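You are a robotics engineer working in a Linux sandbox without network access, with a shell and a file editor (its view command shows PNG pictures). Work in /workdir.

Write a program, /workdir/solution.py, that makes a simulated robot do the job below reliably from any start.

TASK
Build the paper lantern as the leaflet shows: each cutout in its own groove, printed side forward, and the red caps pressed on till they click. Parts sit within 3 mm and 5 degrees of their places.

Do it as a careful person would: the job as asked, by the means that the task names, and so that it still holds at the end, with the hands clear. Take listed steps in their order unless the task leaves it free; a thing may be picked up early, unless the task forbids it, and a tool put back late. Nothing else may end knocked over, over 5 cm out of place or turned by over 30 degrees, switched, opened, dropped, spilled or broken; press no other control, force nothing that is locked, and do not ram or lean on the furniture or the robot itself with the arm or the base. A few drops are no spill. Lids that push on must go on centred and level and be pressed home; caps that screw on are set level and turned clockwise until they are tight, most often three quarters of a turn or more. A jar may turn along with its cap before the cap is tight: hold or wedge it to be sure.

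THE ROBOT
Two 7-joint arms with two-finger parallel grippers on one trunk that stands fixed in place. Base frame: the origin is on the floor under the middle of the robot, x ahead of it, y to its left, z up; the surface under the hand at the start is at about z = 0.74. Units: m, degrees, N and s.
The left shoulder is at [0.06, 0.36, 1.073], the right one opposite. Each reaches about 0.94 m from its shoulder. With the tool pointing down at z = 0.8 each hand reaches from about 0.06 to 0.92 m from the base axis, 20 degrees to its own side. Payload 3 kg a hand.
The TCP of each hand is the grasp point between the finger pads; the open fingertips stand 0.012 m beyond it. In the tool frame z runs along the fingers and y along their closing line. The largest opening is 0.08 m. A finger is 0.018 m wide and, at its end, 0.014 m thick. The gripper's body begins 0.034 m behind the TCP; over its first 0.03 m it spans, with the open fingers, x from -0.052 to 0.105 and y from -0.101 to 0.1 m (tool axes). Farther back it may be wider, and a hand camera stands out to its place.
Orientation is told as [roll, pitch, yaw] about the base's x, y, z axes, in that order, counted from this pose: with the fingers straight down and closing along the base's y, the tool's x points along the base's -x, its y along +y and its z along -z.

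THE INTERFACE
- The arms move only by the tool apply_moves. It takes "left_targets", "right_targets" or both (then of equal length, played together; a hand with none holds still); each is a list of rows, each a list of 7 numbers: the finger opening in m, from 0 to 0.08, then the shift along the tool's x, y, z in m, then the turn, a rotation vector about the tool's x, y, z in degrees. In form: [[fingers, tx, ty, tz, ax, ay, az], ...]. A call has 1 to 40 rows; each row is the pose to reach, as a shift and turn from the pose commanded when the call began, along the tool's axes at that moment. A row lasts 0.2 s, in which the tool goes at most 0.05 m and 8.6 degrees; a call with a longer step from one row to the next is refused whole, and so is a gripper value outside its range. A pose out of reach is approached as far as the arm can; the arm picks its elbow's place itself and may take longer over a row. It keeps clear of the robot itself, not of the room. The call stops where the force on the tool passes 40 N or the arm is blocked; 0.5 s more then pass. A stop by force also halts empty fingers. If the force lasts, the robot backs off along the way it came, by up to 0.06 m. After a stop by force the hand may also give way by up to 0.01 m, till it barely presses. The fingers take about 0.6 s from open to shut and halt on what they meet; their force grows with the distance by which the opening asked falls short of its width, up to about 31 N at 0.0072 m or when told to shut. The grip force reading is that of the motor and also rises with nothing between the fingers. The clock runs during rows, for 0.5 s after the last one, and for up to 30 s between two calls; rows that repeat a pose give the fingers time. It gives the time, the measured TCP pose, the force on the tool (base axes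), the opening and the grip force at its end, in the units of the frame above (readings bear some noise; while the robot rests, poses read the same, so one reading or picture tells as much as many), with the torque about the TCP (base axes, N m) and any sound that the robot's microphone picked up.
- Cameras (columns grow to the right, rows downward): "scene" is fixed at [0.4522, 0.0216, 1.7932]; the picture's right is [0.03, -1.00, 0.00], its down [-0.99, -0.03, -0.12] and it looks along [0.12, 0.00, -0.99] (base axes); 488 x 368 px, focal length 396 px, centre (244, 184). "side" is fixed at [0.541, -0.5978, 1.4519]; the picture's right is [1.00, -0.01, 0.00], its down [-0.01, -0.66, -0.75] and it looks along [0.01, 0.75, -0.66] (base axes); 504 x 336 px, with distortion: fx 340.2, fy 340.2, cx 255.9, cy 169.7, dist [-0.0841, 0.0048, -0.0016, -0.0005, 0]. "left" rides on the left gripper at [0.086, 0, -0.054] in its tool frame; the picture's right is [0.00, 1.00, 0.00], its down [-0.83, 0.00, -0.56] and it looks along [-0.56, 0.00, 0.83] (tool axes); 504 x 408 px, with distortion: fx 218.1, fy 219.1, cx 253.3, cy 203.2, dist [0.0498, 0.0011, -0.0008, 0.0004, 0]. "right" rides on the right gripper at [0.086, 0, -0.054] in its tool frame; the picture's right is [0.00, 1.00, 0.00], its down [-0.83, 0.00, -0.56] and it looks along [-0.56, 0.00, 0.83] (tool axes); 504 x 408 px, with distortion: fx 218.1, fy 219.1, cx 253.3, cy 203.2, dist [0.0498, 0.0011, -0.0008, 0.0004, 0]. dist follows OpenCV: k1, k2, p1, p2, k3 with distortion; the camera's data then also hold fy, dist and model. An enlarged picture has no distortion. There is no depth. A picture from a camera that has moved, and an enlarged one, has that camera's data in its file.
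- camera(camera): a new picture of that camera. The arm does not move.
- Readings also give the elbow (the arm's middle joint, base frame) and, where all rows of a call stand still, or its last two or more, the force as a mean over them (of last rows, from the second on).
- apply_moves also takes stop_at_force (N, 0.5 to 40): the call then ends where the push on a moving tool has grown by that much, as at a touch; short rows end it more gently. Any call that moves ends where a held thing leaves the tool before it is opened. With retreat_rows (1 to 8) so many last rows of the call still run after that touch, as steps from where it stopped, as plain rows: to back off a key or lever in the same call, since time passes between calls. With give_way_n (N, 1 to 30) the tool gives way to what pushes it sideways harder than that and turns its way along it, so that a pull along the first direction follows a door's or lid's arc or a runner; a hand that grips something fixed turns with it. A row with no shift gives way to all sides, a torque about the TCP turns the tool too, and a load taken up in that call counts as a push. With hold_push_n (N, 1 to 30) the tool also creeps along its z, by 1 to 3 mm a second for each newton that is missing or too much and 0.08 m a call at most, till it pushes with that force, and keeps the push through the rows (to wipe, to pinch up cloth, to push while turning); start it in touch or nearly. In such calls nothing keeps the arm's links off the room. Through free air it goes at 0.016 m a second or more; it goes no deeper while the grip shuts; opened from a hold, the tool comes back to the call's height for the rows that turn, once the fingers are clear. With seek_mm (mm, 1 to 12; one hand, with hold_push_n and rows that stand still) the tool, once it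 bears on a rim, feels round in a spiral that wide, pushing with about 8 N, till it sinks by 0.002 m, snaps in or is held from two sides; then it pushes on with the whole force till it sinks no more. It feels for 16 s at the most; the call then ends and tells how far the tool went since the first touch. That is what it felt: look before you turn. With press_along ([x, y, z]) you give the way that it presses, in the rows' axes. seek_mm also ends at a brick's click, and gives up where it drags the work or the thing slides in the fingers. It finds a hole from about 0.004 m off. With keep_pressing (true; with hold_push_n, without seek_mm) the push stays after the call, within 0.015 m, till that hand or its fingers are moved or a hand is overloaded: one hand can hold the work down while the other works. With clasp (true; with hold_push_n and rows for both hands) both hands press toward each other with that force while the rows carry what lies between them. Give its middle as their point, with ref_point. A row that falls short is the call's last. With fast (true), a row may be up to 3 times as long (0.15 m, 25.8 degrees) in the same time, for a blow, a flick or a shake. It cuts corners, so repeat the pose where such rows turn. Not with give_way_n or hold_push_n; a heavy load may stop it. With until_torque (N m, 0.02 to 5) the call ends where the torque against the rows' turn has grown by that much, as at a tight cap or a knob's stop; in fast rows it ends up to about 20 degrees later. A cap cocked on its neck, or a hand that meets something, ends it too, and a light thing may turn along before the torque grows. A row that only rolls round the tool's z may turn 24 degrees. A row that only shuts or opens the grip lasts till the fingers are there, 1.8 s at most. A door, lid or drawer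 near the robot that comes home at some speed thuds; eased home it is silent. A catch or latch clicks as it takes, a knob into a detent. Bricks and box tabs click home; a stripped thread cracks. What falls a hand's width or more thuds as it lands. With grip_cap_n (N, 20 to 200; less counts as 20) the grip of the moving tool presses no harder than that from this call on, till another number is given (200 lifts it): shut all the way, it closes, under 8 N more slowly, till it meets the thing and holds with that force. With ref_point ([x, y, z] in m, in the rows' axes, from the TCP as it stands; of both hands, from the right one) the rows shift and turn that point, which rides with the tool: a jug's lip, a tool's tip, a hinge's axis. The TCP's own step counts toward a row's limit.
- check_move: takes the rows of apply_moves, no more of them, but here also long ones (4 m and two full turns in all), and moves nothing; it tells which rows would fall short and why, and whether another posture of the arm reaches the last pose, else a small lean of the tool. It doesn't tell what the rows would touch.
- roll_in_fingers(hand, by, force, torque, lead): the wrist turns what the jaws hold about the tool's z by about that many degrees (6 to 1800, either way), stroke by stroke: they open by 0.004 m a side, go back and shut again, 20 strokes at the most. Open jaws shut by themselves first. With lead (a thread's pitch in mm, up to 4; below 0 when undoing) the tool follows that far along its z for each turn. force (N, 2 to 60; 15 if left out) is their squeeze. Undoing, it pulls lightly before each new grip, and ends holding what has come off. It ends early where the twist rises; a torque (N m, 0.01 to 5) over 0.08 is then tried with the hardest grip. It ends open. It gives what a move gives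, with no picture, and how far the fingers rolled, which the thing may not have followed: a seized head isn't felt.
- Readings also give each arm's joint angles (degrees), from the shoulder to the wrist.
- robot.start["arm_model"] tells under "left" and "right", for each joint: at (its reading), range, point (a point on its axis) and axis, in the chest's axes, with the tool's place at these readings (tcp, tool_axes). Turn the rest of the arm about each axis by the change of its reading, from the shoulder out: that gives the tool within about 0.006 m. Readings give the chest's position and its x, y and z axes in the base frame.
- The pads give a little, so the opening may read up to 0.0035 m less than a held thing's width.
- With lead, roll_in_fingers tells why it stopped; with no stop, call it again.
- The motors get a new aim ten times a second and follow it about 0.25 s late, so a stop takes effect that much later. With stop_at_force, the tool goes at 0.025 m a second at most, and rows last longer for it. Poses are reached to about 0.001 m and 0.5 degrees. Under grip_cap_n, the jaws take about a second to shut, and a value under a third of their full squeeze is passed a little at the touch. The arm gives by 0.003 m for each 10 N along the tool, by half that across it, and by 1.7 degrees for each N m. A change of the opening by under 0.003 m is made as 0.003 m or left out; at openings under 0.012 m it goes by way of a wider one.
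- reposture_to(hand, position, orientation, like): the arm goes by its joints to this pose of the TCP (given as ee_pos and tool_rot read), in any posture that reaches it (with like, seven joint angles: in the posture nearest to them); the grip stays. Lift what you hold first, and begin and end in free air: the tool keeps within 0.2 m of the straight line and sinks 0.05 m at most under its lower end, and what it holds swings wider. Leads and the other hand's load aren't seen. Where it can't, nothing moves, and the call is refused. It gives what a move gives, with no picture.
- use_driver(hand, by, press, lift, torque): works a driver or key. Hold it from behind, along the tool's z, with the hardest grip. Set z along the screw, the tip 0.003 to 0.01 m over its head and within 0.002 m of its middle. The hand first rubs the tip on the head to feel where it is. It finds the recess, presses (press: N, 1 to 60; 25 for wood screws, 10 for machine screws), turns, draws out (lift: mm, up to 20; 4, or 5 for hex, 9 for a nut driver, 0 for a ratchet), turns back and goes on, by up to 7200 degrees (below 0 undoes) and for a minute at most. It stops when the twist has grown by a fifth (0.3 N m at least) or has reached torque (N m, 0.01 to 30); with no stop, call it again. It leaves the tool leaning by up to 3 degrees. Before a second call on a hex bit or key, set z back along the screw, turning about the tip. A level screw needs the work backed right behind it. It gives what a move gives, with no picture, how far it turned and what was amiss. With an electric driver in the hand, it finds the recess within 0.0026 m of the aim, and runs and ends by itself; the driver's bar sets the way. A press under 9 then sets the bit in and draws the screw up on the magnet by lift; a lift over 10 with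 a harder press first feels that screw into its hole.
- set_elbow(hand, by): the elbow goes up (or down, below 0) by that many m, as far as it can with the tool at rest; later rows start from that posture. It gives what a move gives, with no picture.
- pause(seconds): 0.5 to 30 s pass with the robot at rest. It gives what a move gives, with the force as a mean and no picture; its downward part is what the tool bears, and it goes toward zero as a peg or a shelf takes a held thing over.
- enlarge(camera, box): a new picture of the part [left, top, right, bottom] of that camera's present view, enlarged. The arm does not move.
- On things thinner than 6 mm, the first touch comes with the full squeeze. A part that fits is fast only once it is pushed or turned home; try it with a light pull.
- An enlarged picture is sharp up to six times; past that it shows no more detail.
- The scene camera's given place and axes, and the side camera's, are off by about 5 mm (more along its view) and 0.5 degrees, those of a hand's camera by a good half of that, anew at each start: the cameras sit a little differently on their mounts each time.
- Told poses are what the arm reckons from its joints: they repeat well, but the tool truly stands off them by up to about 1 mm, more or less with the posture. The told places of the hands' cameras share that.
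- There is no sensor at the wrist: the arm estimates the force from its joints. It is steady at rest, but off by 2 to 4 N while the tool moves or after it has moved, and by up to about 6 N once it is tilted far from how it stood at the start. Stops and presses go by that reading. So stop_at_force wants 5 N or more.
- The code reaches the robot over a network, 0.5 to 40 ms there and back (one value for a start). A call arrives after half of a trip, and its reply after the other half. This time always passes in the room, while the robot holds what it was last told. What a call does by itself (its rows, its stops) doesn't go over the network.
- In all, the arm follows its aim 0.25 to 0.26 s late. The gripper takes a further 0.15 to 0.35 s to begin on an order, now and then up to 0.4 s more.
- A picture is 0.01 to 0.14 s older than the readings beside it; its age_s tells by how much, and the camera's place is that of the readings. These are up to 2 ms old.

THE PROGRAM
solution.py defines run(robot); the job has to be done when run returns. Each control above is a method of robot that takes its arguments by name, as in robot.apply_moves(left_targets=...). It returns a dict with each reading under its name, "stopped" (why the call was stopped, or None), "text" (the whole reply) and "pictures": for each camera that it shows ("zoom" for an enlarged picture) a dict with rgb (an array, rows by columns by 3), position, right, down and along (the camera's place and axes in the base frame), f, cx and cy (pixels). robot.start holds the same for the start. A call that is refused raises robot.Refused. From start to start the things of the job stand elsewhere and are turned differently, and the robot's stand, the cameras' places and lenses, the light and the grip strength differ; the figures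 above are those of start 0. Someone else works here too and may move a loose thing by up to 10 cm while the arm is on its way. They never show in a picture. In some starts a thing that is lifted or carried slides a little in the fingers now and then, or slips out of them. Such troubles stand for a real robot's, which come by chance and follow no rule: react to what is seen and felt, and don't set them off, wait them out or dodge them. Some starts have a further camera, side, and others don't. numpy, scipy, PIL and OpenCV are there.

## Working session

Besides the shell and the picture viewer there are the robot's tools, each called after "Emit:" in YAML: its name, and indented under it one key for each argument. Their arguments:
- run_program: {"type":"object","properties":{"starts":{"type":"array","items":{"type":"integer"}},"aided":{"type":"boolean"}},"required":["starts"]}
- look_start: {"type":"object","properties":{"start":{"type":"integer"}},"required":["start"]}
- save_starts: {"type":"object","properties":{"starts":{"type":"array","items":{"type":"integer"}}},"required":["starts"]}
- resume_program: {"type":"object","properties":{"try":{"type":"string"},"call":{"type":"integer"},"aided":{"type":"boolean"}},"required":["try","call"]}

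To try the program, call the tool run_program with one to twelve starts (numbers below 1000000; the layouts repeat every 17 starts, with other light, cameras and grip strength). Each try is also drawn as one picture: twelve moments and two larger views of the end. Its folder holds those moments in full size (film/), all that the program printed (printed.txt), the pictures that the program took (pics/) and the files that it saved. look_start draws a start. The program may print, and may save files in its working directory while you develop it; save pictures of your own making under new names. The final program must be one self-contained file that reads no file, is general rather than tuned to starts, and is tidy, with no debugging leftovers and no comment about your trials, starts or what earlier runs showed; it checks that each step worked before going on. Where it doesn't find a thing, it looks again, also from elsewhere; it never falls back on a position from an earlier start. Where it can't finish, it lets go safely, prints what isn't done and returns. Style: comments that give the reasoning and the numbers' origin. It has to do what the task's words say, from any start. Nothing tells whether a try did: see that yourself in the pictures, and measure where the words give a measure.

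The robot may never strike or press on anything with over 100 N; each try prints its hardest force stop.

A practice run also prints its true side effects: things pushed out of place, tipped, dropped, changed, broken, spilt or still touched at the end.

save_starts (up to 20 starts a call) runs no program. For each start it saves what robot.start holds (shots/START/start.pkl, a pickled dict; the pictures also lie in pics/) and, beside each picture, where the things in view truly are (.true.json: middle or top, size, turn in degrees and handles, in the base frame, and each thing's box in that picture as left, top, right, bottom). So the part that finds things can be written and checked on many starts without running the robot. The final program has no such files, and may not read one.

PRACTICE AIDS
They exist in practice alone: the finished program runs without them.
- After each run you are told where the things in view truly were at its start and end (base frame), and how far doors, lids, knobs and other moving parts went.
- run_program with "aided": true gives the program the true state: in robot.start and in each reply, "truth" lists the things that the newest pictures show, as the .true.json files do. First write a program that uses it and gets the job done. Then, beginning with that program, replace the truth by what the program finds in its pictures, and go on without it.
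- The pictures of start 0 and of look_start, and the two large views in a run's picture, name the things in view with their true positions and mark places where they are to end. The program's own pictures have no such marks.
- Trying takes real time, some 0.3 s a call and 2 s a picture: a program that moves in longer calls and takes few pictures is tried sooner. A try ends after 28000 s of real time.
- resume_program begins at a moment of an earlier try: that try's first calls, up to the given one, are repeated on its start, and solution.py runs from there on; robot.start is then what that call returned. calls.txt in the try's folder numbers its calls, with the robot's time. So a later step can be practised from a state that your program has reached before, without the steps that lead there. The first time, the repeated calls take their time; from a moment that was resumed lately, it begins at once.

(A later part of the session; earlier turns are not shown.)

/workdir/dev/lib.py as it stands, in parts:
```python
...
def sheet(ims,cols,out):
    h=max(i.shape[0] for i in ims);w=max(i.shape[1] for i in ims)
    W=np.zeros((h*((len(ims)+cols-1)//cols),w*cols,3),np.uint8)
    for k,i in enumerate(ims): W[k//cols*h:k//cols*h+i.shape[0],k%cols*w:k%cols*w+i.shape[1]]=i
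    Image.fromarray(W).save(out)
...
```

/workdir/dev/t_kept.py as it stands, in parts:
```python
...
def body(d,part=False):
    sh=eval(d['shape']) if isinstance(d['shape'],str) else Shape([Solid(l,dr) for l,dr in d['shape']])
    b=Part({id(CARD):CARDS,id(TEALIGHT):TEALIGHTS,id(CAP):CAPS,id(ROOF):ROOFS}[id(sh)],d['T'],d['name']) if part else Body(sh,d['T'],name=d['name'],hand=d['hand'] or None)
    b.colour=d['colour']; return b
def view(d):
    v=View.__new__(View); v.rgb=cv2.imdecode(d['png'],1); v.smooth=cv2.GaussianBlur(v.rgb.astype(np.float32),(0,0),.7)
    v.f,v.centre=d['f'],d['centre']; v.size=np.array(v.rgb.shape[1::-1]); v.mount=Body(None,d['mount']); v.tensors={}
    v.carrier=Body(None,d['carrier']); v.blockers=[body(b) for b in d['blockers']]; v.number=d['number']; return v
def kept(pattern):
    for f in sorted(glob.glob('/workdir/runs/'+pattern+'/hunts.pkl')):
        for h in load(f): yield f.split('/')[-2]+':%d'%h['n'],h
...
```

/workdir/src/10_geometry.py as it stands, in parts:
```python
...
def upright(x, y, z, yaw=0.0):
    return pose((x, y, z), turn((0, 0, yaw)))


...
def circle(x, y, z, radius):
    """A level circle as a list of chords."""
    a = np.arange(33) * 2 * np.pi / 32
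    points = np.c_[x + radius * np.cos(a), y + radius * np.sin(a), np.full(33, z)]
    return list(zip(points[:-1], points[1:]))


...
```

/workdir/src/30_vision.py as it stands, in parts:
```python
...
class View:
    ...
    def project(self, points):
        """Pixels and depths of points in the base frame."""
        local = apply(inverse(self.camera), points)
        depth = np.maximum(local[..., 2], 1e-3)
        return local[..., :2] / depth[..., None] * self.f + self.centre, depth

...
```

Emit:
run_program:
  starts: [112,117,1,6,8,13]
  aided: true

```text
start 112: the program ran to its end; ended at 916 s after 465 calls; force stops 0; side effects: none; picture: runs/037_start112/film.png
truly, at the start (base frame, m): lantern frame middle [0.692, 0.12, 0.815], turned -90.0 degrees; gate cutout middle [0.785, -0.1, 0.806], turned -90.0 degrees; fir cutout middle [0.745, 0.34, 0.806], turned -90.0 degrees; village cutout middle [0.825, -0.1, 0.806], turned -90.0 degrees; forest cutout middle [0.825, 0.34, 0.806], turned -90.0 degrees; mountain cutout middle [0.745, -0.1, 0.806], turned -90.0 degrees; star cutout middle [0.787, 0.34, 0.806], turned -90.0 degrees; diffuser sheet middle [0.865, 0.34, 0.806], turned -90.0 degrees; roof frame middle [0.566, 0.349, 0.762], turned -154.0 degrees; battery tealight middle [0.472, -0.048, 0.759], turned -124.0 degrees; battery tealight middle [0.64, -0.069, 0.767], turned 146.0 degrees; pin cap middle [0.476, -0.182, 0.75], turned -9.0 degrees; pin cap middle [0.736, -0.268, 0.758], turned -101.0 degrees; project board middle [0.74, 0.12, 0.744], turned -90.0 degrees; card stand middle [0.805, 0.34, 0.764], turned -90.0 degrees; card stand middle [0.785, -0.1, 0.764], turned -90.0 degrees
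truly, at the end (base frame, m): lantern frame middle [0.692, 0.12, 0.815], turned -90.0 degrees; gate cutout middle [0.618, 0.12, 0.814], turned -90.0 degrees; fir cutout middle [0.633, 0.119, 0.814], turned -90.0 degrees; village cutout middle [0.648, 0.12, 0.814], turned -90.0 degrees; forest cutout middle [0.663, 0.12, 0.814], turned -90.0 degrees; mountain cutout middle [0.678, 0.12, 0.814], turned -90.0 degrees; star cutout middle [0.693, 0.12, 0.814], turned -90.0 degrees; diffuser sheet middle [0.709, 0.121, 0.814], turned -90.0 degrees; roof frame middle [0.663, 0.121, 0.882], turned -90.0 degrees; battery tealight middle [0.752, 0.078, 0.781], turned -81.0 degrees; battery tealight middle [0.751, 0.162, 0.781], turned -174.0 degrees; pin cap middle [0.686, 0.172, 0.872], turned -105.0 degrees; pin cap middle [0.663, 0.037, 0.883], turned -71.0 degrees; napkin middle [0.443, -0.619, 0.761], its own corners [[0.454, -0.574, 0.74], [0.497, -0.665, 0.747], [0.377, -0.732, 0.74], [0.33, -0.566, 0.74]], 35% lying open
A setback: the tealight slipped out of the fingers.
A setback: the tealight slipped out of the fingers.
A setback: the tealight had to be set down to be taken anew.
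A setback: the fir slipped out of the fingers.
A setback: the cap slipped out of the fingers.
A setback: neither hand can get hold of the cap.
A setback: neither hand can get hold of the cap.
A setback: neither hand can get hold of the cap.
The lantern is built.

start 117: the program ran to its end; ended at 846 s after 462 calls; force stops 0; side effects: none; picture: runs/037_start117/film.png
truly, at the start (base frame, m): lantern frame middle [0.642, 0.12, 0.815], turned -90.0 degrees; gate cutout middle [0.735, -0.1, 0.806], turned -90.0 degrees; fir cutout middle [0.695, 0.34, 0.806], turned -90.0 degrees; village cutout middle [0.775, -0.1, 0.806], turned -90.0 degrees; forest cutout middle [0.775, 0.34, 0.806], turned -90.0 degrees; mountain cutout middle [0.695, -0.1, 0.806], turned -90.0 degrees; star cutout middle [0.737, 0.34, 0.806], turned -90.0 degrees; diffuser sheet middle [0.815, 0.34, 0.806], turned -90.0 degrees; roof frame middle [0.546, 0.39, 0.763], turned -116.0 degrees; battery tealight middle [0.607, -0.09, 0.767], turned -102.0 degrees; battery tealight middle [0.516, -0.167, 0.764], turned 28.0 degrees; pin cap middle [0.517, -0.098, 0.75], turned 105.0 degrees; pin cap middle [0.727, -0.213, 0.758], turned 143.0 degrees; project board middle [0.69, 0.12, 0.744], turned -90.0 degrees; card stand middle [0.735, -0.1, 0.764], turned -90.0 degrees; card stand middle [0.755, 0.34, 0.764], turned -90.0 degrees
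truly, at the end (base frame, m): lantern frame middle [0.642, 0.12, 0.815], turned -90.0 degrees; gate cutout middle [0.568, 0.12, 0.814], turned -90.0 degrees; fir cutout middle [0.583, 0.12, 0.814], turned -90.0 degrees; village cutout middle [0.598, 0.121, 0.814], turned -90.0 degrees; forest cutout middle [0.613, 0.121, 0.814], turned -90.0 degrees; mountain cutout middle [0.628, 0.121, 0.814], turned -90.0 degrees; star cutout middle [0.643, 0.12, 0.814], turned -90.0 degrees; diffuser sheet middle [0.658, 0.12, 0.814], turned -90.0 degrees; roof frame middle [0.614, 0.12, 0.882], turned -90.0 degrees; battery tealight middle [0.702, 0.077, 0.781], turned 168.0 degrees; battery tealight middle [0.701, 0.162, 0.781], turned -5.0 degrees; pin cap middle [0.613, 0.203, 0.883], turned 135.0 degrees; pin cap middle [0.59, 0.064, 0.873], turned -76.0 degrees; napkin middle [0.393, -0.619, 0.761], its own corners [[0.404, -0.574, 0.74], [0.447, -0.665, 0.747], [0.327, -0.732, 0.74], [0.28, -0.566, 0.74]], 35% lying open
A setback: the tealight slipped out of the fingers.
A setback: the tealight slipped out of the fingers.
A setback: the village slipped out of the fingers.
A setback: the cap slipped out of the fingers.
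A setback: neither hand can get hold of the cap.
A setback: neither hand can get hold of the cap.
A setback: neither hand can get hold of the cap.
The lantern is built.

start 1: the program ran to its end; ended at 1186 s after 624 calls; force stops 0; side effects: none; picture: runs/037_start1/film.png
truly, at the start (base frame, m): lantern frame middle [0.595, 0.012, 0.815], turned -17.0 degrees; gate cutout middle [0.73, -0.2, 0.806], turned -90.0 degrees; fir cutout middle [0.691, 0.24, 0.806], turned -90.0 degrees; village cutout middle [0.77, -0.2, 0.806], turned -90.0 degrees; forest cutout middle [0.771, 0.24, 0.806], turned -90.0 degrees; mountain cutout middle [0.69, -0.2, 0.806], turned -90.0 degrees; star cutout middle [0.733, 0.24, 0.806], turned -90.0 degrees; diffuser sheet middle [0.811, 0.239, 0.806], turned -90.0 degrees; roof frame middle [0.543, 0.32, 0.763], turned -88.0 degrees; battery tealight middle [0.532, -0.236, 0.767], turned -143.0 degrees; battery tealight middle [0.527, -0.322, 0.767], turned 3.0 degrees; pin cap middle [0.6, -0.265, 0.758], turned -164.0 degrees; pin cap middle [0.648, -0.261, 0.758], turned -103.0 degrees; card stand middle [0.751, 0.24, 0.764], turned -90.0 degrees; card stand middle [0.73, -0.2, 0.764], turned -90.0 degrees; project board middle [0.685, 0.02, 0.744], turned -90.0 degrees
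truly, at the end (base frame, m): lantern frame middle [0.595, 0.012, 0.815], turned -17.0 degrees; gate cutout middle [0.574, -0.059, 0.814], turned -17.0 degrees; fir cutout middle [0.578, -0.044, 0.814], turned -17.0 degrees; village cutout middle [0.583, -0.03, 0.814], turned -17.0 degrees; forest cutout middle [0.586, -0.016, 0.814], turned -17.0 degrees; mountain cutout middle [0.592, -0.002, 0.814], turned -17.0 degrees; star cutout middle [0.596, 0.013, 0.814], turned -17.0 degrees; diffuser sheet middle [0.6, 0.028, 0.814], turned -17.0 degrees; roof frame middle [0.587, -0.016, 0.882], turned 163.0 degrees; battery tealight middle [0.654, 0.055, 0.781], turned -94.0 degrees; battery tealight middle [0.572, 0.08, 0.781], turned -178.0 degrees; pin cap middle [0.508, 0.008, 0.883], turned -134.0 degrees; pin cap middle [0.666, -0.04, 0.883], turned -51.0 degrees
A setback: the tealight slipped out of the fingers.
A setback: the tealight slipped out of the fingers.
A setback: the tealight had to be set down to be taken anew.
A setback: the tealight had to be set down to be taken anew.
A setback: the tealight slipped out of the fingers.
A setback: the tealight had to be set down to be taken anew.
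A setback: the mountain slipped out of the fingers.
A setback: the village slipped out of the fingers.
A setback: the cap slipped out of the fingers.
A setback: the fingers missed the cap.
A setback: the cap slipped out of the fingers.
The lantern is built.

start 6: the program ran to its end; ended at 1092 s after 532 calls; force stops 0; side effects: none; picture: runs/037_start6/film.png
truly, at the start (base frame, m): lantern frame middle [0.6, 0.103, 0.815], turned 12.0 degrees; gate cutout middle [0.785, -0.15, 0.806], turned -90.0 degrees; fir cutout middle [0.745, 0.29, 0.806], turned -90.0 degrees; village cutout middle [0.825, -0.15, 0.806], turned -90.0 degrees; forest cutout middle [0.825, 0.29, 0.806], turned -90.0 degrees; mountain cutout middle [0.745, -0.15, 0.806], turned -90.0 degrees; star cutout middle [0.787, 0.29, 0.806], turned -90.0 degrees; diffuser sheet middle [0.865, 0.29, 0.806], turned -90.0 degrees; roof frame middle [0.556, 0.315, 0.761], turned 9.0 degrees; battery tealight middle [0.493, -0.074, 0.759], turned -54.0 degrees; battery tealight middle [0.47, -0.147, 0.759], turned -172.0 degrees; pin cap middle [0.569, -0.068, 0.75], turned -47.0 degrees; pin cap middle [0.764, -0.273, 0.758], turned -31.0 degrees; card stand middle [0.805, 0.29, 0.764], turned -90.0 degrees; project board middle [0.74, 0.07, 0.744], turned -90.0 degrees; card stand middle [0.785, -0.15, 0.764], turned -90.0 degrees
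truly, at the end (base frame, m): lantern frame middle [0.6, 0.103, 0.815], turned 12.0 degrees; gate cutout middle [0.615, 0.031, 0.814], turned 12.0 degrees; fir cutout middle [0.611, 0.046, 0.814], turned 12.0 degrees; village cutout middle [0.609, 0.06, 0.814], turned 12.0 degrees; forest cutout middle [0.605, 0.074, 0.814], turned 12.0 degrees; mountain cutout middle [0.603, 0.089, 0.814], turned 12.0 degrees; star cutout middle [0.6, 0.104, 0.814], turned 12.0 degrees; diffuser sheet middle [0.597, 0.119, 0.814], turned 12.0 degrees; roof frame middle [0.606, 0.075, 0.882], turned 12.0 degrees; battery tealight middle [0.547, 0.153, 0.781], turned -115.0 degrees; battery tealight middle [0.629, 0.17, 0.781], turned -30.0 degrees; pin cap middle [0.687, 0.091, 0.883], turned -35.0 degrees; pin cap middle [0.705, 0.018, 0.758], turned -6.0 degrees; napkin middle [0.443, -0.669, 0.761], its own corners [[0.453, -0.625, 0.74], [0.496, -0.715, 0.747], [0.377, -0.782, 0.74], [0.33, -0.616, 0.74]], 35% lying open
A setback: the tealight slipped out of the fingers.
A setback: the tealight slipped out of the fingers.
A setback: the tealight had to be set down to be taken anew.
A setback: the tealight isn't where it was.
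A setback: the gate slipped out of the fingers.
A setback: the cap slipped out of the fingers.
A setback: neither hand can get hold of the cap.
A setback: neither hand can get hold of the cap.
A setback: neither hand can get hold of the cap.
The lantern is built.

start 8: the program ran to its end; ended at 1612 s after 861 calls; force stops 0; side effects: none; picture: runs/037_start8/film.png
truly, at the start (base frame, m): lantern frame middle [0.642, 0.12, 0.815], turned -90.0 degrees; gate cutout middle [0.735, -0.1, 0.806], turned -90.0 degrees; fir cutout middle [0.695, 0.34, 0.806], turned -90.0 degrees; village cutout middle [0.775, -0.1, 0.806], turned -90.0 degrees; forest cutout middle [0.775, 0.34, 0.806], turned -90.0 degrees; mountain cutout middle [0.695, -0.1, 0.806], turned -90.0 degrees; star cutout middle [0.737, 0.34, 0.806], turned -90.0 degrees; diffuser sheet middle [0.815, 0.34, 0.806], turned -90.0 degrees; roof frame middle [0.507, 0.363, 0.762], turned -15.0 degrees; battery tealight middle [0.59, -0.213, 0.767], turned 59.0 degrees; battery tealight middle [0.457, -0.003, 0.759], turned 157.0 degrees; pin cap middle [0.463, -0.063, 0.75], turned -67.0 degrees; pin cap middle [0.708, -0.227, 0.758], turned -160.0 degrees; project board middle [0.69, 0.12, 0.744], turned -90.0 degrees; card stand middle [0.735, -0.1, 0.764], turned -90.0 degrees; card stand middle [0.755, 0.34, 0.764], turned -90.0 degrees
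truly, at the end (base frame, m): lantern frame middle [0.642, 0.12, 0.815], turned -90.0 degrees; gate cutout middle [0.568, 0.12, 0.814], turned -90.0 degrees; fir cutout middle [0.583, 0.12, 0.814], turned -90.0 degrees; village cutout middle [0.598, 0.12, 0.814], turned -90.0 degrees; forest cutout middle [0.613, 0.121, 0.814], turned -90.0 degrees; mountain cutout middle [0.628, 0.12, 0.814], turned -90.0 degrees; star cutout middle [0.735, 0.34, 0.806], turned -91.0 degrees; diffuser sheet middle [0.814, 0.342, 0.806], turned -90.0 degrees; roof frame middle [0.613, 0.12, 0.882], turned -90.0 degrees; battery tealight middle [0.701, 0.079, 0.781], turned 70.0 degrees; battery tealight middle [0.657, 0.172, 0.78], turned 129.0 degrees; pin cap middle [0.613, 0.203, 0.883], turned -37.0 degrees; pin cap middle [0.613, 0.037, 0.883], turned -125.0 degrees; napkin middle [0.393, -0.619, 0.761], its own corners [[0.404, -0.574, 0.74], [0.447, -0.665, 0.747], [0.327, -0.732, 0.74], [0.28, -0.566, 0.74]], 35% lying open
A setback: the tealight slipped out of the fingers.
A setback: the tealight slipped out of the fingers.
A setback: the fingers missed the tealight.
A setback: the tealight isn't where it was.
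A setback: the tealight isn't where it was.
A setback: the tealight isn't where it was.
A setback: the tealight isn't where it was.
A setback: the tealight isn't where it was.
A setback: the tealight isn't where it was.
A setback: the tealight isn't where it was.
A setback: the tealight isn't where it was.
A setback: the tealight isn't where it was.
A setback: the diffuser caught 19 mm short of its seat.
A setback: the diffuser caught 19 mm short of its seat.
A setback: the diffuser caught 19 mm short of its seat.
A setback: the diffuser caught 19 mm short of its seat.
A setback: the diffuser caught 19 mm short of its seat.
A setback: the diffuser caught 19 mm short of its seat.
A setback: the diffuser caught 18 mm short of its seat.
A setback: the diffuser caught 87 mm short of its seat.
A setback: the diffuser caught 87 mm short of its seat.
A setback: the diffuser caught 19 mm short of its seat.
A setback: the star caught 21 mm short of its seat.
A setback: the star caught 21 mm short of its seat.
A setback: the star caught 21 mm short of its seat.
A setback: the star caught 21 mm short of its seat.
A setback: the star caught 21 mm short of its seat.
A setback: the star caught 26 mm short of its seat.
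A setback: the star caught 26 mm short of its seat.
A setback: the star caught 94 mm short of its seat.
A setback: the star caught 25 mm short of its seat.
A setback: the star caught 28 mm short of its seat.
A setback: the cap slipped out of the fingers.
A setback: the cap isn't where it was.
The lantern is built.

start 13: the program ran to its end; ended at 767 s after 433 calls; force stops 0; side effects: none; picture: runs/037_start13/film.png
truly, at the start (base frame, m): lantern frame middle [0.596, 0.118, 0.815], turned 167.0 degrees; gate cutout middle [0.785, -0.15, 0.806], turned -90.0 degrees; fir cutout middle [0.745, 0.29, 0.806], turned -90.0 degrees; village cutout middle [0.825, -0.15, 0.806], turned -90.0 degrees; forest cutout middle [0.825, 0.29, 0.806], turned -90.0 degrees; mountain cutout middle [0.745, -0.15, 0.806], turned -90.0 degrees; star cutout middle [0.787, 0.29, 0.806], turned -90.0 degrees; diffuser sheet middle [0.865, 0.29, 0.806], turned -90.0 degrees; roof frame middle [0.563, 0.349, 0.762], turned 136.0 degrees; battery tealight middle [0.515, -0.152, 0.759], turned -104.0 degrees; battery tealight middle [0.611, -0.268, 0.767], turned -17.0 degrees; pin cap middle [0.609, -0.07, 0.758], turned -9.0 degrees; pin cap middle [0.796, -0.294, 0.758], turned 148.0 degrees; project board middle [0.74, 0.07, 0.744], turned -90.0 degrees; card stand middle [0.805, 0.29, 0.764], turned -90.0 degrees; card stand middle [0.785, -0.15, 0.764], turned -90.0 degrees
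truly, at the end (base frame, m): lantern frame middle [0.596, 0.118, 0.815], turned 167.0 degrees; gate cutout middle [0.612, 0.19, 0.814], turned 167.0 degrees; fir cutout middle [0.61, 0.175, 0.814], turned 167.0 degrees; village cutout middle [0.605, 0.161, 0.814], turned 167.0 degrees; forest cutout middle [0.603, 0.146, 0.814], turned 167.0 degrees; mountain cutout middle [0.599, 0.132, 0.814], turned 167.0 degrees; star cutout middle [0.596, 0.117, 0.814], turned 167.0 degrees; diffuser sheet middle [0.592, 0.102, 0.814], turned 167.0 degrees; roof frame middle [0.602, 0.146, 0.882], turned -13.0 degrees; battery tealight middle [0.542, 0.069, 0.781], turned 79.0 degrees; battery tealight middle [0.624, 0.052, 0.781], turned -64.0 degrees; pin cap middle [0.683, 0.128, 0.883], turned 8.0 degrees; pin cap middle [0.521, 0.165, 0.883], turned -165.0 degrees; napkin middle [0.443, -0.669, 0.761], its own corners [[0.453, -0.625, 0.74], [0.496, -0.715, 0.747], [0.377, -0.782, 0.74], [0.33, -0.616, 0.74]], 35% lying open
A setback: the tealight slipped out of the fingers.
A setback: the tealight slipped out of the fingers.
A setback: the cap slipped out of the fingers.
A setback: the cap isn't where it was.
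The lantern is built.
```

```bash
cd /workdir && python dev/sumry.py 037_start112 -v | tail -22;  python dev/sumry.py 037_start117 -v | tail -16; python dev/sumry.py 037_start6 -v | tail -14; python dev/sumry.py 037_start8 -v | head -34
```

```text
327 630.5   fit [323, 325, 327] fir 0.75/431 at [744.5 346.4 753.9] -89.7 tilt 0.4
348 663.7 INSTALLED fir
370 694.8 INSTALLED gate
392 724.5 INSTALLED roof
402 745.5 DROPPED cap row 12
403 745.5    truth [('pin cap', [0.686, 0.172, 0.872], -105.0, 49), ('pin cap', [0.736, -0.268, 0.758], -101.0, 0)]
410 755.0   hunt [406, 408, 410] cap [685 172 873]36 [643 74 871]65 [665 200 882]6 cpu 4.3
416 768.2   hunt [412, 414, 416] cap [685 172 874]34 [638 159 886]73 [664 201 881]17 cpu 4.4
416 768.2   fit [412, 414, 416] cap 0.84/138 at [678.7 172.5 866.4] 147.0 tilt 49.4
439 809.7 INSTALLED cap
439 809.7 TROUBLE neither hand can get hold of the cap
446 832.9   hunt [442, 444, 446] cap [686 172 873]28 [699 160 848]22 [645 73 865]41 cpu 4.7
452 846.2   hunt [448, 450, 452] cap [686 172 873]32 [691 167 856]77 [674 183 899]138 cpu 4.6
452 846.2   fit [448, 450, 452] cap 0.83/138 at [679.2 172.4 866.0] 131.5 tilt 48.6
452 846.2 TROUBLE neither hand can get hold of the cap
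458 877.1   hunt [454, 456, 458] cap [686 172 873]29 [646 71 861]80 [644 79 869]37 cpu 4.9
464 890.4   hunt [460, 462, 464] cap [686 172 873]31 [679 176 890]20 [673 185 906]116 cpu 4.5
464 890.4   fit [460, 462, 464] cap 0.83/138 at [679.3 172.4 865.9] -12.0 tilt 48.1
464 890.4 TROUBLE neither hand can get hold of the cap
464 890.4 TROUBLE the cap couldn't be built in
464 890.4 GAVE UP cap
465 916.0 end cpu 234
405 676.8   hunt [400, 403, 405] cap [585 63 877]51 [634 131 762]71 [613 41 884]11 cpu 5.3
411 691.8   hunt [407, 409, 411] cap [585 63 878]54 [628 88 869]65 [633 84 860]74 cpu 4.9
411 691.8   fit [407, 409, 411] cap 0.88/145 at [582.7 61.5 880.7] -1.9 tilt 134.8
433 735.6 INSTALLED cap
433 735.6 TROUBLE neither hand can get hold of the cap
440 757.4   hunt [435, 437, 440] cap [586 63 875]46 [598 74 849]120 [598 52 886]47 cpu 4.3
447 773.9   hunt [442, 445, 447] cap [586 63 877]56 [632 88 884]31 [640 77 872]127 cpu 4.2
447 773.9   fit [442, 445, 447] cap 0.72/143 at [582.0 61.0 882.0] 113.2 tilt 134.3
447 773.9 TROUBLE neither hand can get hold of the cap
454 809.3   hunt [449, 451, 454] cap [586 63 876]45 [588 53 891]87 [650 83 861]105 cpu 3.5
461 825.0   hunt [456, 459, 461] cap [586 63 878]45 [619 68 868]70 [612 70 880]28 cpu 4.3
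461 825.0   fit [456, 459, 461] cap 0.80/141 at [583.0 61.4 880.3] 122.2 tilt 134.5
461 825.0 TROUBLE neither hand can get hold of the cap
461 825.0 TROUBLE the cap couldn't be built in
461 825.0 GAVE UP cap
462 846.0 end cpu 175
475 923.9   fit [473, 475] cap 1.00/72 at [707.1 18.0 748.2] 0.0 tilt 0.3
497 954.8 INSTALLED cap
497 954.8 TROUBLE neither hand can get hold of the cap
505 987.9   hunt [499, 502, 505] cap [707 19 758]4 [555 48 860]63 [646 65 865]96 cpu 4.0
514 1008.2   hunt [507, 511, 514] cap [707 19 757]1 [677 64 778]133 [679 58 788]58 cpu 5.2
514 1008.2   fit [507, 511, 514] cap 0.70/135 at [704.7 16.8 765.7] -160.4 tilt 152.8
514 1008.2 TROUBLE neither hand can get hold of the cap
521 1041.0   hunt [516, 518, 521] cap [707 19 757]2 [554 47 864]82 [648 67 860]93 cpu 4.2
530 1061.5   hunt [523, 527, 530] cap [707 19 758]2 [680 55 789]77 [680 68 775]21 cpu 4.5
530 1061.5   fit [523, 527, 530] cap 0.83/93 at [707.4 18.6 762.5] 17.8 tilt 179.6
530 1061.5 TROUBLE neither hand can get hold of the cap
530 1061.5 TROUBLE the cap couldn't be built in
530 1061.5 GAVE UP cap
532 1092.0 end cpu 293
== 037_start8
 63 119.2  -> [700.7 162.2 934.6] F [-0.1 0.1 -0.7] w 47.0 g 0 heard: thud
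 64 120.6 DROPPED tealight row 5
 65 120.6    truth [('tealight', [0.59, -0.213, 0.767], 59.0, 0), ('tealight', [0.667, 0.14, 0.78], 134.0, 91)]
 73 133.7   hunt [68, 70, 73] tealight [657 136 780]140 [811 282 799]105 [820 279 766]66 cpu 6.0
 79 148.2   hunt [75, 77, 79] tealight [669 140 780]96 [696 95 800]96 [688 184 798]108 cpu 5.5
 79 148.2   fit [75, 77, 79] tealight 0.88/298 at [654.7 126.9 780.6] 134.0 tilt 91.4
 88 179.8  -> [590.0 -211.4 932.5] F [2.2 -0.7 -0.4] w 0.0 g 24 heard: thud | stopped in row 7 (left hand): the held thing left the tool
 88 179.8 TROUBLE the tealight slipped out of the fingers
 96 194.9   hunt [92, 94, 96] tealight [575 -218 768]92 [712 -106 741]54 [722 -129 732]98 cpu 4.8
102 209.3   hunt [98, 100, 102] tealight [575 -218 767]91 [568 -181 723]5 [702 79 781]0 cpu 5.2
102 209.3   fit [98, 100, 102] tealight 0.97/293 at [576.4 -217.3 766.9] -73.0 tilt 90.2
145 282.3 INSTALLED tealight
145 282.3 plan tealight right grasp [-1.6 9.2 13.5] lean 99 width 42.924016238765624 odd True tool tilt 16 cpu 7.2
156 311.8 TROUBLE the fingers missed the tealight
165 327.4   hunt [160, 162, 165] tealight [655 161 781]108 [683 161 750]47 [701 177 744]8 cpu 3.8
173 346.8   hunt [167, 170, 173] tealight [658 172 781]95 [702 165 747]49 [705 190 799]101 cpu 4.6
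173 346.8   fit [167, 170, 173] tealight 0.68/213 at [643.3 160.1 781.2] 128.8 tilt 91.3
173 346.8 plan tealight left grasp [-2.4 9.1 14.7] lean 98 width 43.07652036573395 odd True tool tilt 16 cpu 7.6
178 382.6 TROUBLE the tealight isn't where it was
185 393.6   hunt [181, 183, 185] tealight [658 172 780]98 [701 160 743]12 [700 164 776]9 cpu 4.5
192 410.2   hunt [187, 189, 192] tealight [658 171 780]97 [703 169 745]21 [716 166 795]45 cpu 4.7
192 410.2   fit [187, 189, 192] tealight 0.85/218 at [643.1 160.3 780.4] 128.9 tilt 91.5
192 410.2 plan tealight left grasp [-2.5 9.1 14.7] lean 98 width 43.07726022663283 odd True tool tilt 16 cpu 7.5
197 439.1 TROUBLE the tealight isn't where it was
205 452.4   hunt [200, 202, 205] tealight [659 171 781]92 [673 164 764]17 [705 162 740]75 cpu 4.3
213 472.0   hunt [207, 210, 213] tealight [658 172 781]95 [711 171 751]44 [718 159 788]57 cpu 4.7
213 472.0   fit [207, 210, 213] tealight 0.92/225 at [643.2 160.1 781.2] 129.0 tilt 91.4
213 472.0 plan tealight left grasp [-2.8 8.9 14.7] lean 98 width 43.079160077201806 odd True tool tilt 16 cpu 7.8
218 501.6 TROUBLE the tealight isn't where it was
225 512.5   hunt [221, 223, 225] tealight [659 171 781]96 [673 161 765]42 [705 162 740]75 cpu 4.7
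232 529.5   hunt [227, 229, 232] tealight [658 172 781]95 [710 171 750]35 [704 164 780]12 cpu 5.2
232 529.5   fit [227, 229, 232] tealight 0.71/224 at [643.4 160.4 779.8] 128.4 tilt 90.5
232 529.5 plan tealight left grasp [-5.8 7.3 15.0] lean 97 width 43.064311520242256 odd True tool tilt 16 cpu 8.2
```

```bash
cd /workdir && awk '$1>=145 && $1<=157 || $1>=174 && $1<=178' runs/037_start8/log.txt | cut -c1-210; grep -n "truth\|DROPPED" runs/037_start6/log.txt | tail -3 | cut -c1-200; python dev/sumry.py 037_start1 | head -40 | cut -c1-150
```

```text
145 282.3   fit [144, 145] frame 0.95/648 moved [-0.3 0.1 -0.3][0.1 0.1 0.0] at [614.6 120.6 746.9] -89.9 tilt 0.2
145 282.3   fit [144] tealight 1.00/60 moved [0.2 -0.2 0.1][0.0 -0.3 0.0] at [703.0 79.1 761.1] -79.9 tilt 0.2
145 282.3 seated tealight True cpu 0.4
145 282.3 INSTALLED tealight
145 282.3 plan tealight right grasp [-1.6 9.2 13.5] lean 99 width 42.924016238765624 odd True tool tilt 16 cpu 7.2
145 282.3 take 
146 290.6     apply l 1 [45.9 0.0 0.1 -20.8]  -> [682.9 88.4 974.3] F [1.3 -0.4 -2.1] w 46.2 g 0 
147 293.6     repos l 1 [0.0 0.0 0.0 0.0] {'hand': 'left', 'position': [0.35, 0.41009999999999996, 1.1029], 'orientation': [0.0, 0.0, 0.0], 'like': [0.0, -50.0, 0.0, 155.0, 0.0, 75.0, 0.0]} -> [350.0 410.1 1102
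148 297.9     apply r 19 [54.9 -319.0 532.9 179.5]  -> [666.8 124.0 923.0] F [0.4 -0.6 0.9] w 55.1 g 0 
149 297.9   fit [149] tealight 1.00/100 moved [-1.4 1.9 -0.8][0.3 1.3 0.0] at [654.4 126.0 780.4] 135.3 tilt 91.6
150 302.8     apply r 5 [54.9 26.1 -1.8 92.1] {'stop_at_force': 8.0} -> [668.6 124.3 828.1] F [1.0 -1.1 0.7] w 55.1 g 0 
151 302.8   fit [151] tealight 1.00/115 moved [-0.7 0.6 -0.4][-0.4 0.0 0.0] at [654.7 125.3 780.5] 135.3 tilt 91.1
151 302.8   fit [149, 151] tealight 0.99/215 moved [0.1 -0.0 0.1][0.2 -0.0 0.0] at [654.7 125.4 780.5] 135.3 tilt 91.3
151 302.8 close_on 
152 303.7     apply r 1 [54.9 0.7 0.6 15.2]  -> [667.6 127.3 813.5] F [-0.5 -0.8 1.0] w 55.1 g 0 
153 307.6     apply r 17 [54.9 -0.4 0.2 32.2] {'stop_at_force': 5} -> [664.4 136.9 782.0] F [-0.8 -1.4 0.7] w 55.1 g 0 
154 309.1     apply r 1 [0.0 0.0 0.0 0.0]  -> [664.2 136.6 782.0] F [-0.6 -1.2 0.7] w 0.0 g 27 stopped in row 1 (right hand): the held thing left the tool
155 310.2     apply r 1 [54.9 0.0 0.0 0.0]  -> [664.2 136.6 782.0] F [-0.6 -1.1 0.7] w 55.1 g 0 
156 311.8     apply r 5 [54.9 0.2 0.1 -47.4]  -> [668.0 124.0 827.1] F [-1.1 -0.1 0.9] w 55.1 g 0 
156 311.8 TROUBLE the fingers missed the tealight
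156 311.8 find_again tealight 
157 313.6     apply r 6 [54.9 -41.4 0.1 -142.6]  -> [667.2 123.8 975.9] F [-0.2 0.7 -0.8] w 55.1 g 0 
174 376.8     apply l 20 [55.1 -55.1 -5.4 66.7]  -> [658.7 158.1 926.2] F [-0.5 -0.4 0.8] w 55.1 g 0 
175 377.5     apply l 1 [55.1 -0.3 -0.0 0.0]  -> [658.7 158.0 926.3] F [-0.5 -0.4 1.0] w 55.1 g 0 
176 377.5   fit [176] tealight 0.87/54 moved [-0.6 -2.4 -0.9][1.8 -0.1 -0.0] at [643.3 158.6 778.3] 128.7 tilt 93.2
177 382.6     apply l 5 [55.1 -29.1 0.1 96.1] {'stop_at_force': 8.0} -> [659.3 156.1 825.9] F [-0.3 0.1 1.6] w 55.1 g 0 
178 382.6   fit [178] tealight 0.00/0 moved [0.0 0.0 0.0][0.0 0.0 0.0] at [644.2 157.3 776.9] 128.7 tilt 93.2
178 382.6 TROUBLE the tealight isn't where it was
178 382.6 find_again tealight 
214:117 229.0    truth [('battery tealight', [0.602, 0.118, 0.781], -161.0, 0), ('battery tealight', [0.629, 0.17, 0.781], -30.0, 0)]
813:433 796.6 DROPPED cap row 6
814:434 796.6    truth [('pin cap', [0.569, -0.068, 0.75], -47.0, 0), ('pin cap', [0.705, 0.018, 0.758], -6.0, 0)]
== 037_start1
 64 117.4  -> [651.4 55.7 933.9] F [0.6 -2.5 -1.3] w 47.1 g 0 heard: thud
 65 118.7 DROPPED tealight row 7
 66 118.7    truth [('tealight', [0.653, 0.055, 0.781], -94.0, 0), ('tealight', [0.527, -0.322, 0.767], 3.0, 0)]
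 84 163.6 INSTALLED tealight
 93 182.8  -> [571.8 81.1 934.1] F [0.4 -3.1 -1.7] w 47.3 g 0 heard: thud
 94 184.1 DROPPED tealight row 9
 95 184.1    truth [('tealight', [0.653, 0.055, 0.781], -94.0, 0), ('tealight', [0.567, 0.019, 0.78], -4.0, 91)]
109 211.3 plan tealight left grasp [-3.0 8.7 17.4] lean 87 width 42.024422975273396 odd True tool tilt 16 cpu 19.7
118 259.0 standing_place [440.6 169.4 764.7][-75.2 -147.6 -13.8] tool tilt 17 part tilt 92 cpu 0.1
123 272.4 TROUBLE the tealight had to be set down to be taken anew
139 303.4 plan tealight left grasp [0.0 0.0 10.0] lean 45 width 36.9 odd True tool tilt 46 cpu 6.2
155 344.8 standing_place [447.4 169.3 756.8][-176.6 15.3 23.0] tool tilt 15 part tilt 30 cpu 2.8
165 365.8 TROUBLE the tealight had to be set down to be taken anew
191 429.8  -> [491.3 136.1 935.2] F [-2.7 1.2 0.1] w 21.6 g 0 heard: thud | stopped in row 4 (left hand): the held thing left the tool
191 429.8 TROUBLE the tealight slipped out of the fingers
207 459.7 plan tealight right grasp [1.3 7.6 12.1] lean 75 width 36.9 odd True tool tilt 22 cpu 8.4
217 502.3 standing_place [445.9 -197.3 763.1][-90.7 -108.0 -37.5] tool tilt 45 part tilt 30 cpu 2.5
235 534.2 TROUBLE the tealight had to be set down to be taken anew
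280 618.0 INSTALLED tealight
301 647.4 INSTALLED diffuser
322 675.8 INSTALLED star
331 691.4 TROUBLE the mountain slipped out of the fingers
366 752.5 INSTALLED mountain
388 784.3 INSTALLED forest
397 800.2 TROUBLE the village slipped out of the fingers
431 857.4 INSTALLED village
453 888.9 INSTALLED fir
475 921.6 INSTALLED gate
497 951.9 INSTALLED roof
508 973.9 DROPPED cap row 5
509 973.9    truth [('pin cap', [0.6, -0.265, 0.758], -164.0, 0), ('pin cap', [0.664, -0.075, 0.883], -57.0, 0)]
549 1040.3 INSTALLED cap
558 1055.8 TROUBLE the fingers missed the cap
582 1110.0 -> [583.1 -183.0 927.4] F [-2.3 1.2 -1.0] w 29.1 g 0 heard: thud
583 1111.2 DROPPED cap row 6
584 1111.2    truth [('pin cap', [0.584, -0.184, 0.758], 166.0, 0), ('pin cap', [0.666, -0.04, 0.883], -51.0, 0)]
623 1183.1 INSTALLED cap
624 1185.6 end cpu 243
== 037_start112
```

```bash
cd /workdir && cat dev/t_kept.py; awk '$1>=433 && $1<=450' runs/037_start6/log.txt | grep -v apply | grep -v repos | grep -v set_e | sed 's/moved \S.*\] at/at/' | awk '/fit/ && $0 !~ / 0\.[6-9]| 1\.00/ {next} {print}' | cut -c1-150 | head -30
```

```text
exec(open('/workdir/dev/lib.py').read())
import time
def body(d,part=False):
    sh=eval(d['shape']) if isinstance(d['shape'],str) else Shape([Solid(l,dr) for l,dr in d['shape']])
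    b=Part({id(CARD):CARDS,id(TEALIGHT):TEALIGHTS,id(CAP):CAPS,id(ROOF):ROOFS}[id(sh)],d['T'],d['name']) if part else Body(sh,d['T'],name=d['name'],hand=d['hand'] or None)
    b.colour=d['colour']; return b
def view(d):
    v=View.__new__(View); v.rgb=cv2.imdecode(d['png'],1); v.smooth=cv2.GaussianBlur(v.rgb.astype(np.float32),(0,0),.7)
    v.f,v.centre=d['f'],d['centre']; v.size=np.array(v.rgb.shape[1::-1]); v.mount=Body(None,d['mount']); v.tensors={}
    v.carrier=Body(None,d['carrier']); v.blockers=[body(b) for b in d['blockers']]; v.number=d['number']; return v
def kept(pattern):
    for f in sorted(glob.glob('/workdir/runs/'+pattern+'/hunts.pkl')):
        for h in load(f): yield f.split('/')[-2]+':%d'%h['n'],h
def wire(v,T,part,im,sc=1,col=(255,0,255)):
    pts=part.shape.outline(apply(inverse(T),v.camera[:3,3]),3/v.f)[0]
    for p in v.project(apply(T,pts))[0]: cv2.circle(im,tuple(int(c) for c in ((p+.5)*sc-.5)*16),10,col,-1,cv2.LINE_AA,4)
def show(views,part,T,label=''):
    out=[]
    for v in views:
        im=np.ascontiguousarray(v.rgb).copy(); wire(v,T,part,im); cv2.putText(im,label,(4,16),0,.5,(255,255,0),1); out.append(im)
    return out
433 796.6 DROPPED cap row 6
434 796.6    truth [('pin cap', [0.569, -0.068, 0.75], -47.0, 0), ('pin cap', [0.705, 0.018, 0.758], -6.0, 0)]
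434 796.6 TROUBLE the cap slipped out of the fingers
434 796.6 find_again cap 
443 814.5   hunt [437, 440, 443] cap [570 58 874]52 [571 56 860]67 [647 70 858]89 cpu 4.3
450 830.8   hunt [445, 448, 450] cap [585 53 861]77 [559 47 859]39 [574 50 866]98 cpu 5.1
```

```bash
cd /workdir && awk '$1>=450 && $1<=476' runs/037_start6/log.txt | grep -v apply | grep -v repos | grep -v set_e | sed 's/moved \S.*\] at/at/' | awk '/fit/ && $0 !~ / 0\.[6-9]| 1\.00/ {next} {print}' | cut -c1-150 | head -30; cat > /tmp/a.py <<'E'
exec(open('/workdir/dev/t_kept.py').read())
ims=[]
for k,h in kept('037_start6'):
    if h['n'] in (443,514,530):
        part=body(h['part'],True); V=[view(d) for d in h['views']]
        T=upright(.707,.018,.748)
        for v in V:
            im=np.ascontiguousarray(v.rgb).copy()
            c=v.project(T[:3,3]+(0,0,.01))[0]; cv2.circle(im,tuple(int(x) for x in c),int(.02*v.f/v.project(T[:3,3])[1]),(0,255,255),1)
            ims.append(cv2.resize(im,None,fx=.75,fy=.75,interpolation=cv2.INTER_AREA))
sheet(ims,3,'v/a.png')
E
python /tmp/a.py
```

```text
450 830.8   hunt [445, 448, 450] cap [585 53 861]77 [559 47 859]39 [574 50 866]98 cpu 5.1
456 854.5   hunt [452, 454, 456] cap [557 48 864]31 [569 50 856]40 [582 54 862]31 cpu 5.7
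462 879.1   hunt [458, 460, 462] cap [643 65 858]60 [656 59 832]35 [691 94 884]11 cpu 5.5
471 912.0   hunt [465, 468, 471] cap [484 -582 846]57 [474 -589 820]80 [473 -600 817]88 cpu 5.3
471 912.0 examine cap
473 921.2   fit [473] cap 1.00/34 at [707.0 18.4 748.0] 0.0 tilt 0.3
475 923.9   fit [473, 475] cap 0.99/70 at [707.0 18.0 748.6] -0.0 tilt 0.2
475 923.9   fit [473, 475] cap 1.00/72 at [707.1 18.0 748.2] 0.0 tilt 0.3
475 923.9 plan cap right grasp [0.0 0.0 21.5] lean 0 width 18 odd False tool tilt 1 cpu 3.3
475 923.9 take 
```

View /workdir/v/a.png

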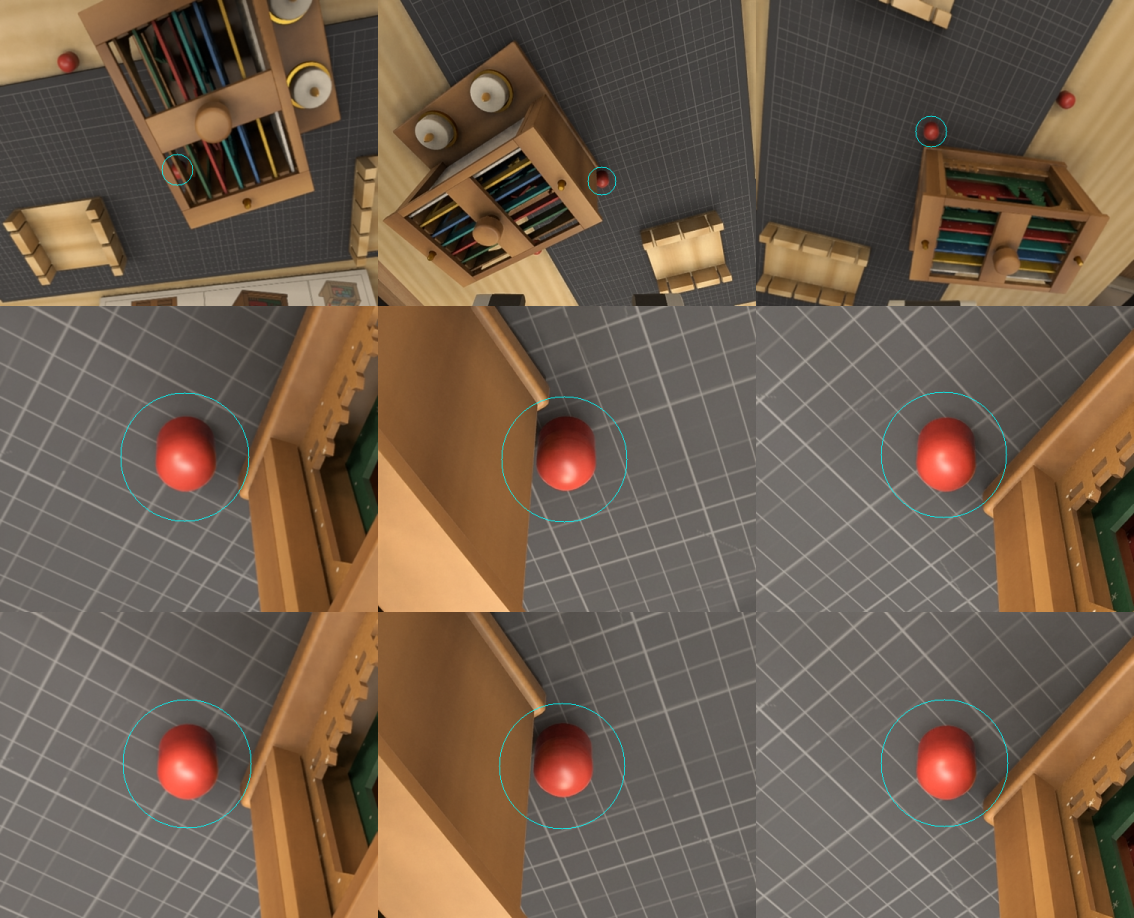

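```bash
cd /workdir && awk '$1==514 || $1==530' runs/037_start6/log.txt | grep fit | sed 's/moved \S.*\] at/at/; s/.*cap//' | sort -k1,1r | awk '{print}' | head -24; awk '$1>=431 && $1<=434' runs/037_start6/log.txt | cut -c1-160; cat dev/t_pin2.py dev/t_hunt2.py
```

```text
 0.89/66 at [707.0 18.1 748.0] 4.5 tilt 3.2
 0.89/66 at [707.0 18.1 748.1] 50.0 tilt 3.5
 0.88/68 at [707.0 18.2 748.0] -16.0 tilt 2.7
 0.86/73 at [707.0 18.3 748.1] -120.8 tilt 2.4
 0.83/93 at [707.4 18.6 762.5] 17.8 tilt 179.6
 0.80/93 at [707.4 18.6 762.5] -17.1 tilt 178.1
 0.79/66 at [707.3 18.5 747.7] 13.8 tilt 1.0
 0.79/100 at [706.5 17.9 762.9] 68.1 tilt 167.1
 0.78/73 at [707.2 18.4 747.6] -7.9 tilt 1.7
 0.78/67 at [707.3 18.2 747.6] 62.4 tilt 1.7
 0.77/65 at [707.7 20.0 747.5] 55.7 tilt 7.7
 0.76/66 at [707.4 18.2 747.5] 7.4 tilt 1.0
 0.76/66 at [707.4 18.3 747.5] -97.9 tilt 0.9
 0.76/62 at [707.3 18.3 747.5] 5.6 tilt 1.1
 0.75/68 at [707.3 18.4 747.6] 0.2 tilt 0.9
 0.75/67 at [707.3 18.4 747.6] -122.3 tilt 0.7
 0.74/74 at [707.8 20.9 748.0] 45.5 tilt 11.4
 0.73/93 at [707.5 18.4 762.0] 5.5 tilt 179.2
 0.71/92 at [707.5 18.4 762.0] -7.6 tilt 179.9
 0.71/108 at [711.4 21.3 751.2] -56.7 tilt 28.8
 0.70/135 at [704.7 16.8 765.7] -160.4 tilt 152.8
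 0.69/108 at [707.7 18.6 762.2] -6.5 tilt 175.8
 0.68/76 at [707.8 22.5 748.1] 36.4 tilt 19.6
 0.68/137 at [704.8 16.8 765.7] 125.4 tilt 153.7
431 792.8     apply r 7 [0.0 -0.3 0.3 -164.0]  -> [764.8 -272.9 926.5] F [1.4 -0.8 0.0] w 17.4 g 20 
431 792.8 set_in right  
432 795.5     apply r 9 [29.4 -208.7 263.3 1.7]  -> [696.0 56.2 923.9] F [1.4 -0.2 0.3] w 29.4 g 0 heard: thud
433 796.6     apply r 1 [0.0 0.0 0.0 0.0]  -> [696.0 56.0 924.1] F [1.1 -0.6 0.3] w 0.0 g 15 
433 796.6 DROPPED cap row 6
434 796.6    truth [('pin cap', [0.569, -0.068, 0.75], -47.0, 0), ('pin cap', [0.705, 0.018, 0.758], -6.0, 0)]
434 796.6 TROUBLE the cap slipped out of the fingers
434 796.6 find_again cap 
"""pin_down with the stored and with newly read colours"""
exec(open('/workdir/dev/t_kept.py').read())
files=sorted(glob.glob('/workdir/dev/data/tl_*.pkl'))[int(sys.argv[1])::2]
_f=fit; LOG=[]
def fit(v,b,*a): r=_f(v,b,*a); LOG.append(b[0]); return r
for f in files:
    run=f.split('tl_')[1][:-4]; D=load(f); new=[]
    if run=='034_start112': continue
    for c in D['colours']:
        b=body(c['part']); new.append((b.name,colour_in(view(c['view']),b,[body(o) for o in c['others']]),b.T))
    for n,h in kept(run):
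        if len(h['args'])!=3 or h['args'][1]>.1 or h['part']['name'] not in sys.argv[2:]: continue
        part=body(h['part'],True); V=[view(v) for v in h['views']]; B=[body(b) for b in h['bodies']]; likely=h['args'][2]
        bench=Bench.__new__(Bench); bench.mat=next(b for b in B if b.name=='mat')
        s='%s %s'%(n,part.name); res=[]
        for mode in (0,1):
            if mode:
                for b in B+[part]:
                    at=likely[min(1,len(likely)-1)] if b is part else b.T
                    c=[n for n in new if n[0]==b.name]
                    if c: b.colour=min(c,key=lambda n:np.linalg.norm(n[2][:3,3]-at[:3,3]))[1]
            twin=Body(part.shape,likely[0]); LOG.clear()
            ok=Finder(bench).pin_down(V,part,twin,B,likely[1:]); b=min(LOG,key=lambda b:gap(b.T,twin.T)[0]); res.append(twin)
            s+='  | %d %.2f/%d tilt %.0f'%(ok,b.support,b.seen,angle_between(twin.T[:3,2],UP))
        print(s,' diff %.1f %.0f'%(np.linalg.norm(res[0].middle-res[1].middle)*1000,angle_between(res[0].T[:3,2],res[1].T[:3,2])),flush=True)
"""wide hunts with the stored and with newly read colours: how far is the best guess from the final pose?"""
exec(open('/workdir/dev/t_kept.py').read())
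files=sorted(glob.glob('/workdir/dev/data/tl_*.pkl'))[int(sys.argv[1])::2]
for f in files:
    run=f.split('tl_')[1][:-4]; D=load(f); new=[]
    for c in D['colours']:
        b=body(c['part']); o=min(D['bodies'],key=lambda d:np.linalg.norm(d['T'][:3,3]-b.T[:3,3])+(d['name']!=b.name))
        new.append((b.name,colour_in(view(c['view']),b,[body(o) for o in c['others']]),b.T))
    H=[h for n,h in kept(run)]
    for i,h in enumerate(H):
        if len(h['args'])!=3 or abs(h['args'][1]-.17)>.01 or i+1>=len(H): continue
        if sys.argv[2:] and h['part']['name'] not in sys.argv[2:]: continue
        part=body(h['part'],True); V=[view(v) for v in h['views']]; B=[body(b) for b in h['bodies']]
        ref=apply(H[i+1]['args'][2][0],part.shape.bounds.mean(0))
        if h['truth']: ref=min((np.array(t['centre']) for t in h['truth']),key=lambda c:np.linalg.norm(c-ref))
        if run=='034_start112': ref=np.array([.556,-.026,.759])
        s='%s:%d %s z%.0f'%(run,h['n'],part.name,ref[2]*1000)
        for mode in (0,1):
            if mode:
                for b in B+[part]:
                    at=h['args'][2][0] if b is part else b.T
                    c=[n for n in new if n[0]==b.name]
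                    if c: b.colour=min(c,key=lambda n:np.linalg.norm(n[2][:3,3]-at[:3,3]))[1]
            R=hunt(V,part,B,*h['args'])
            s+='  | '+' '.join('%4.0f'%(np.linalg.norm(apply(T,part.shape.bounds.mean(0))-ref)*1000) for T in R)
        print(s,flush=True)
```

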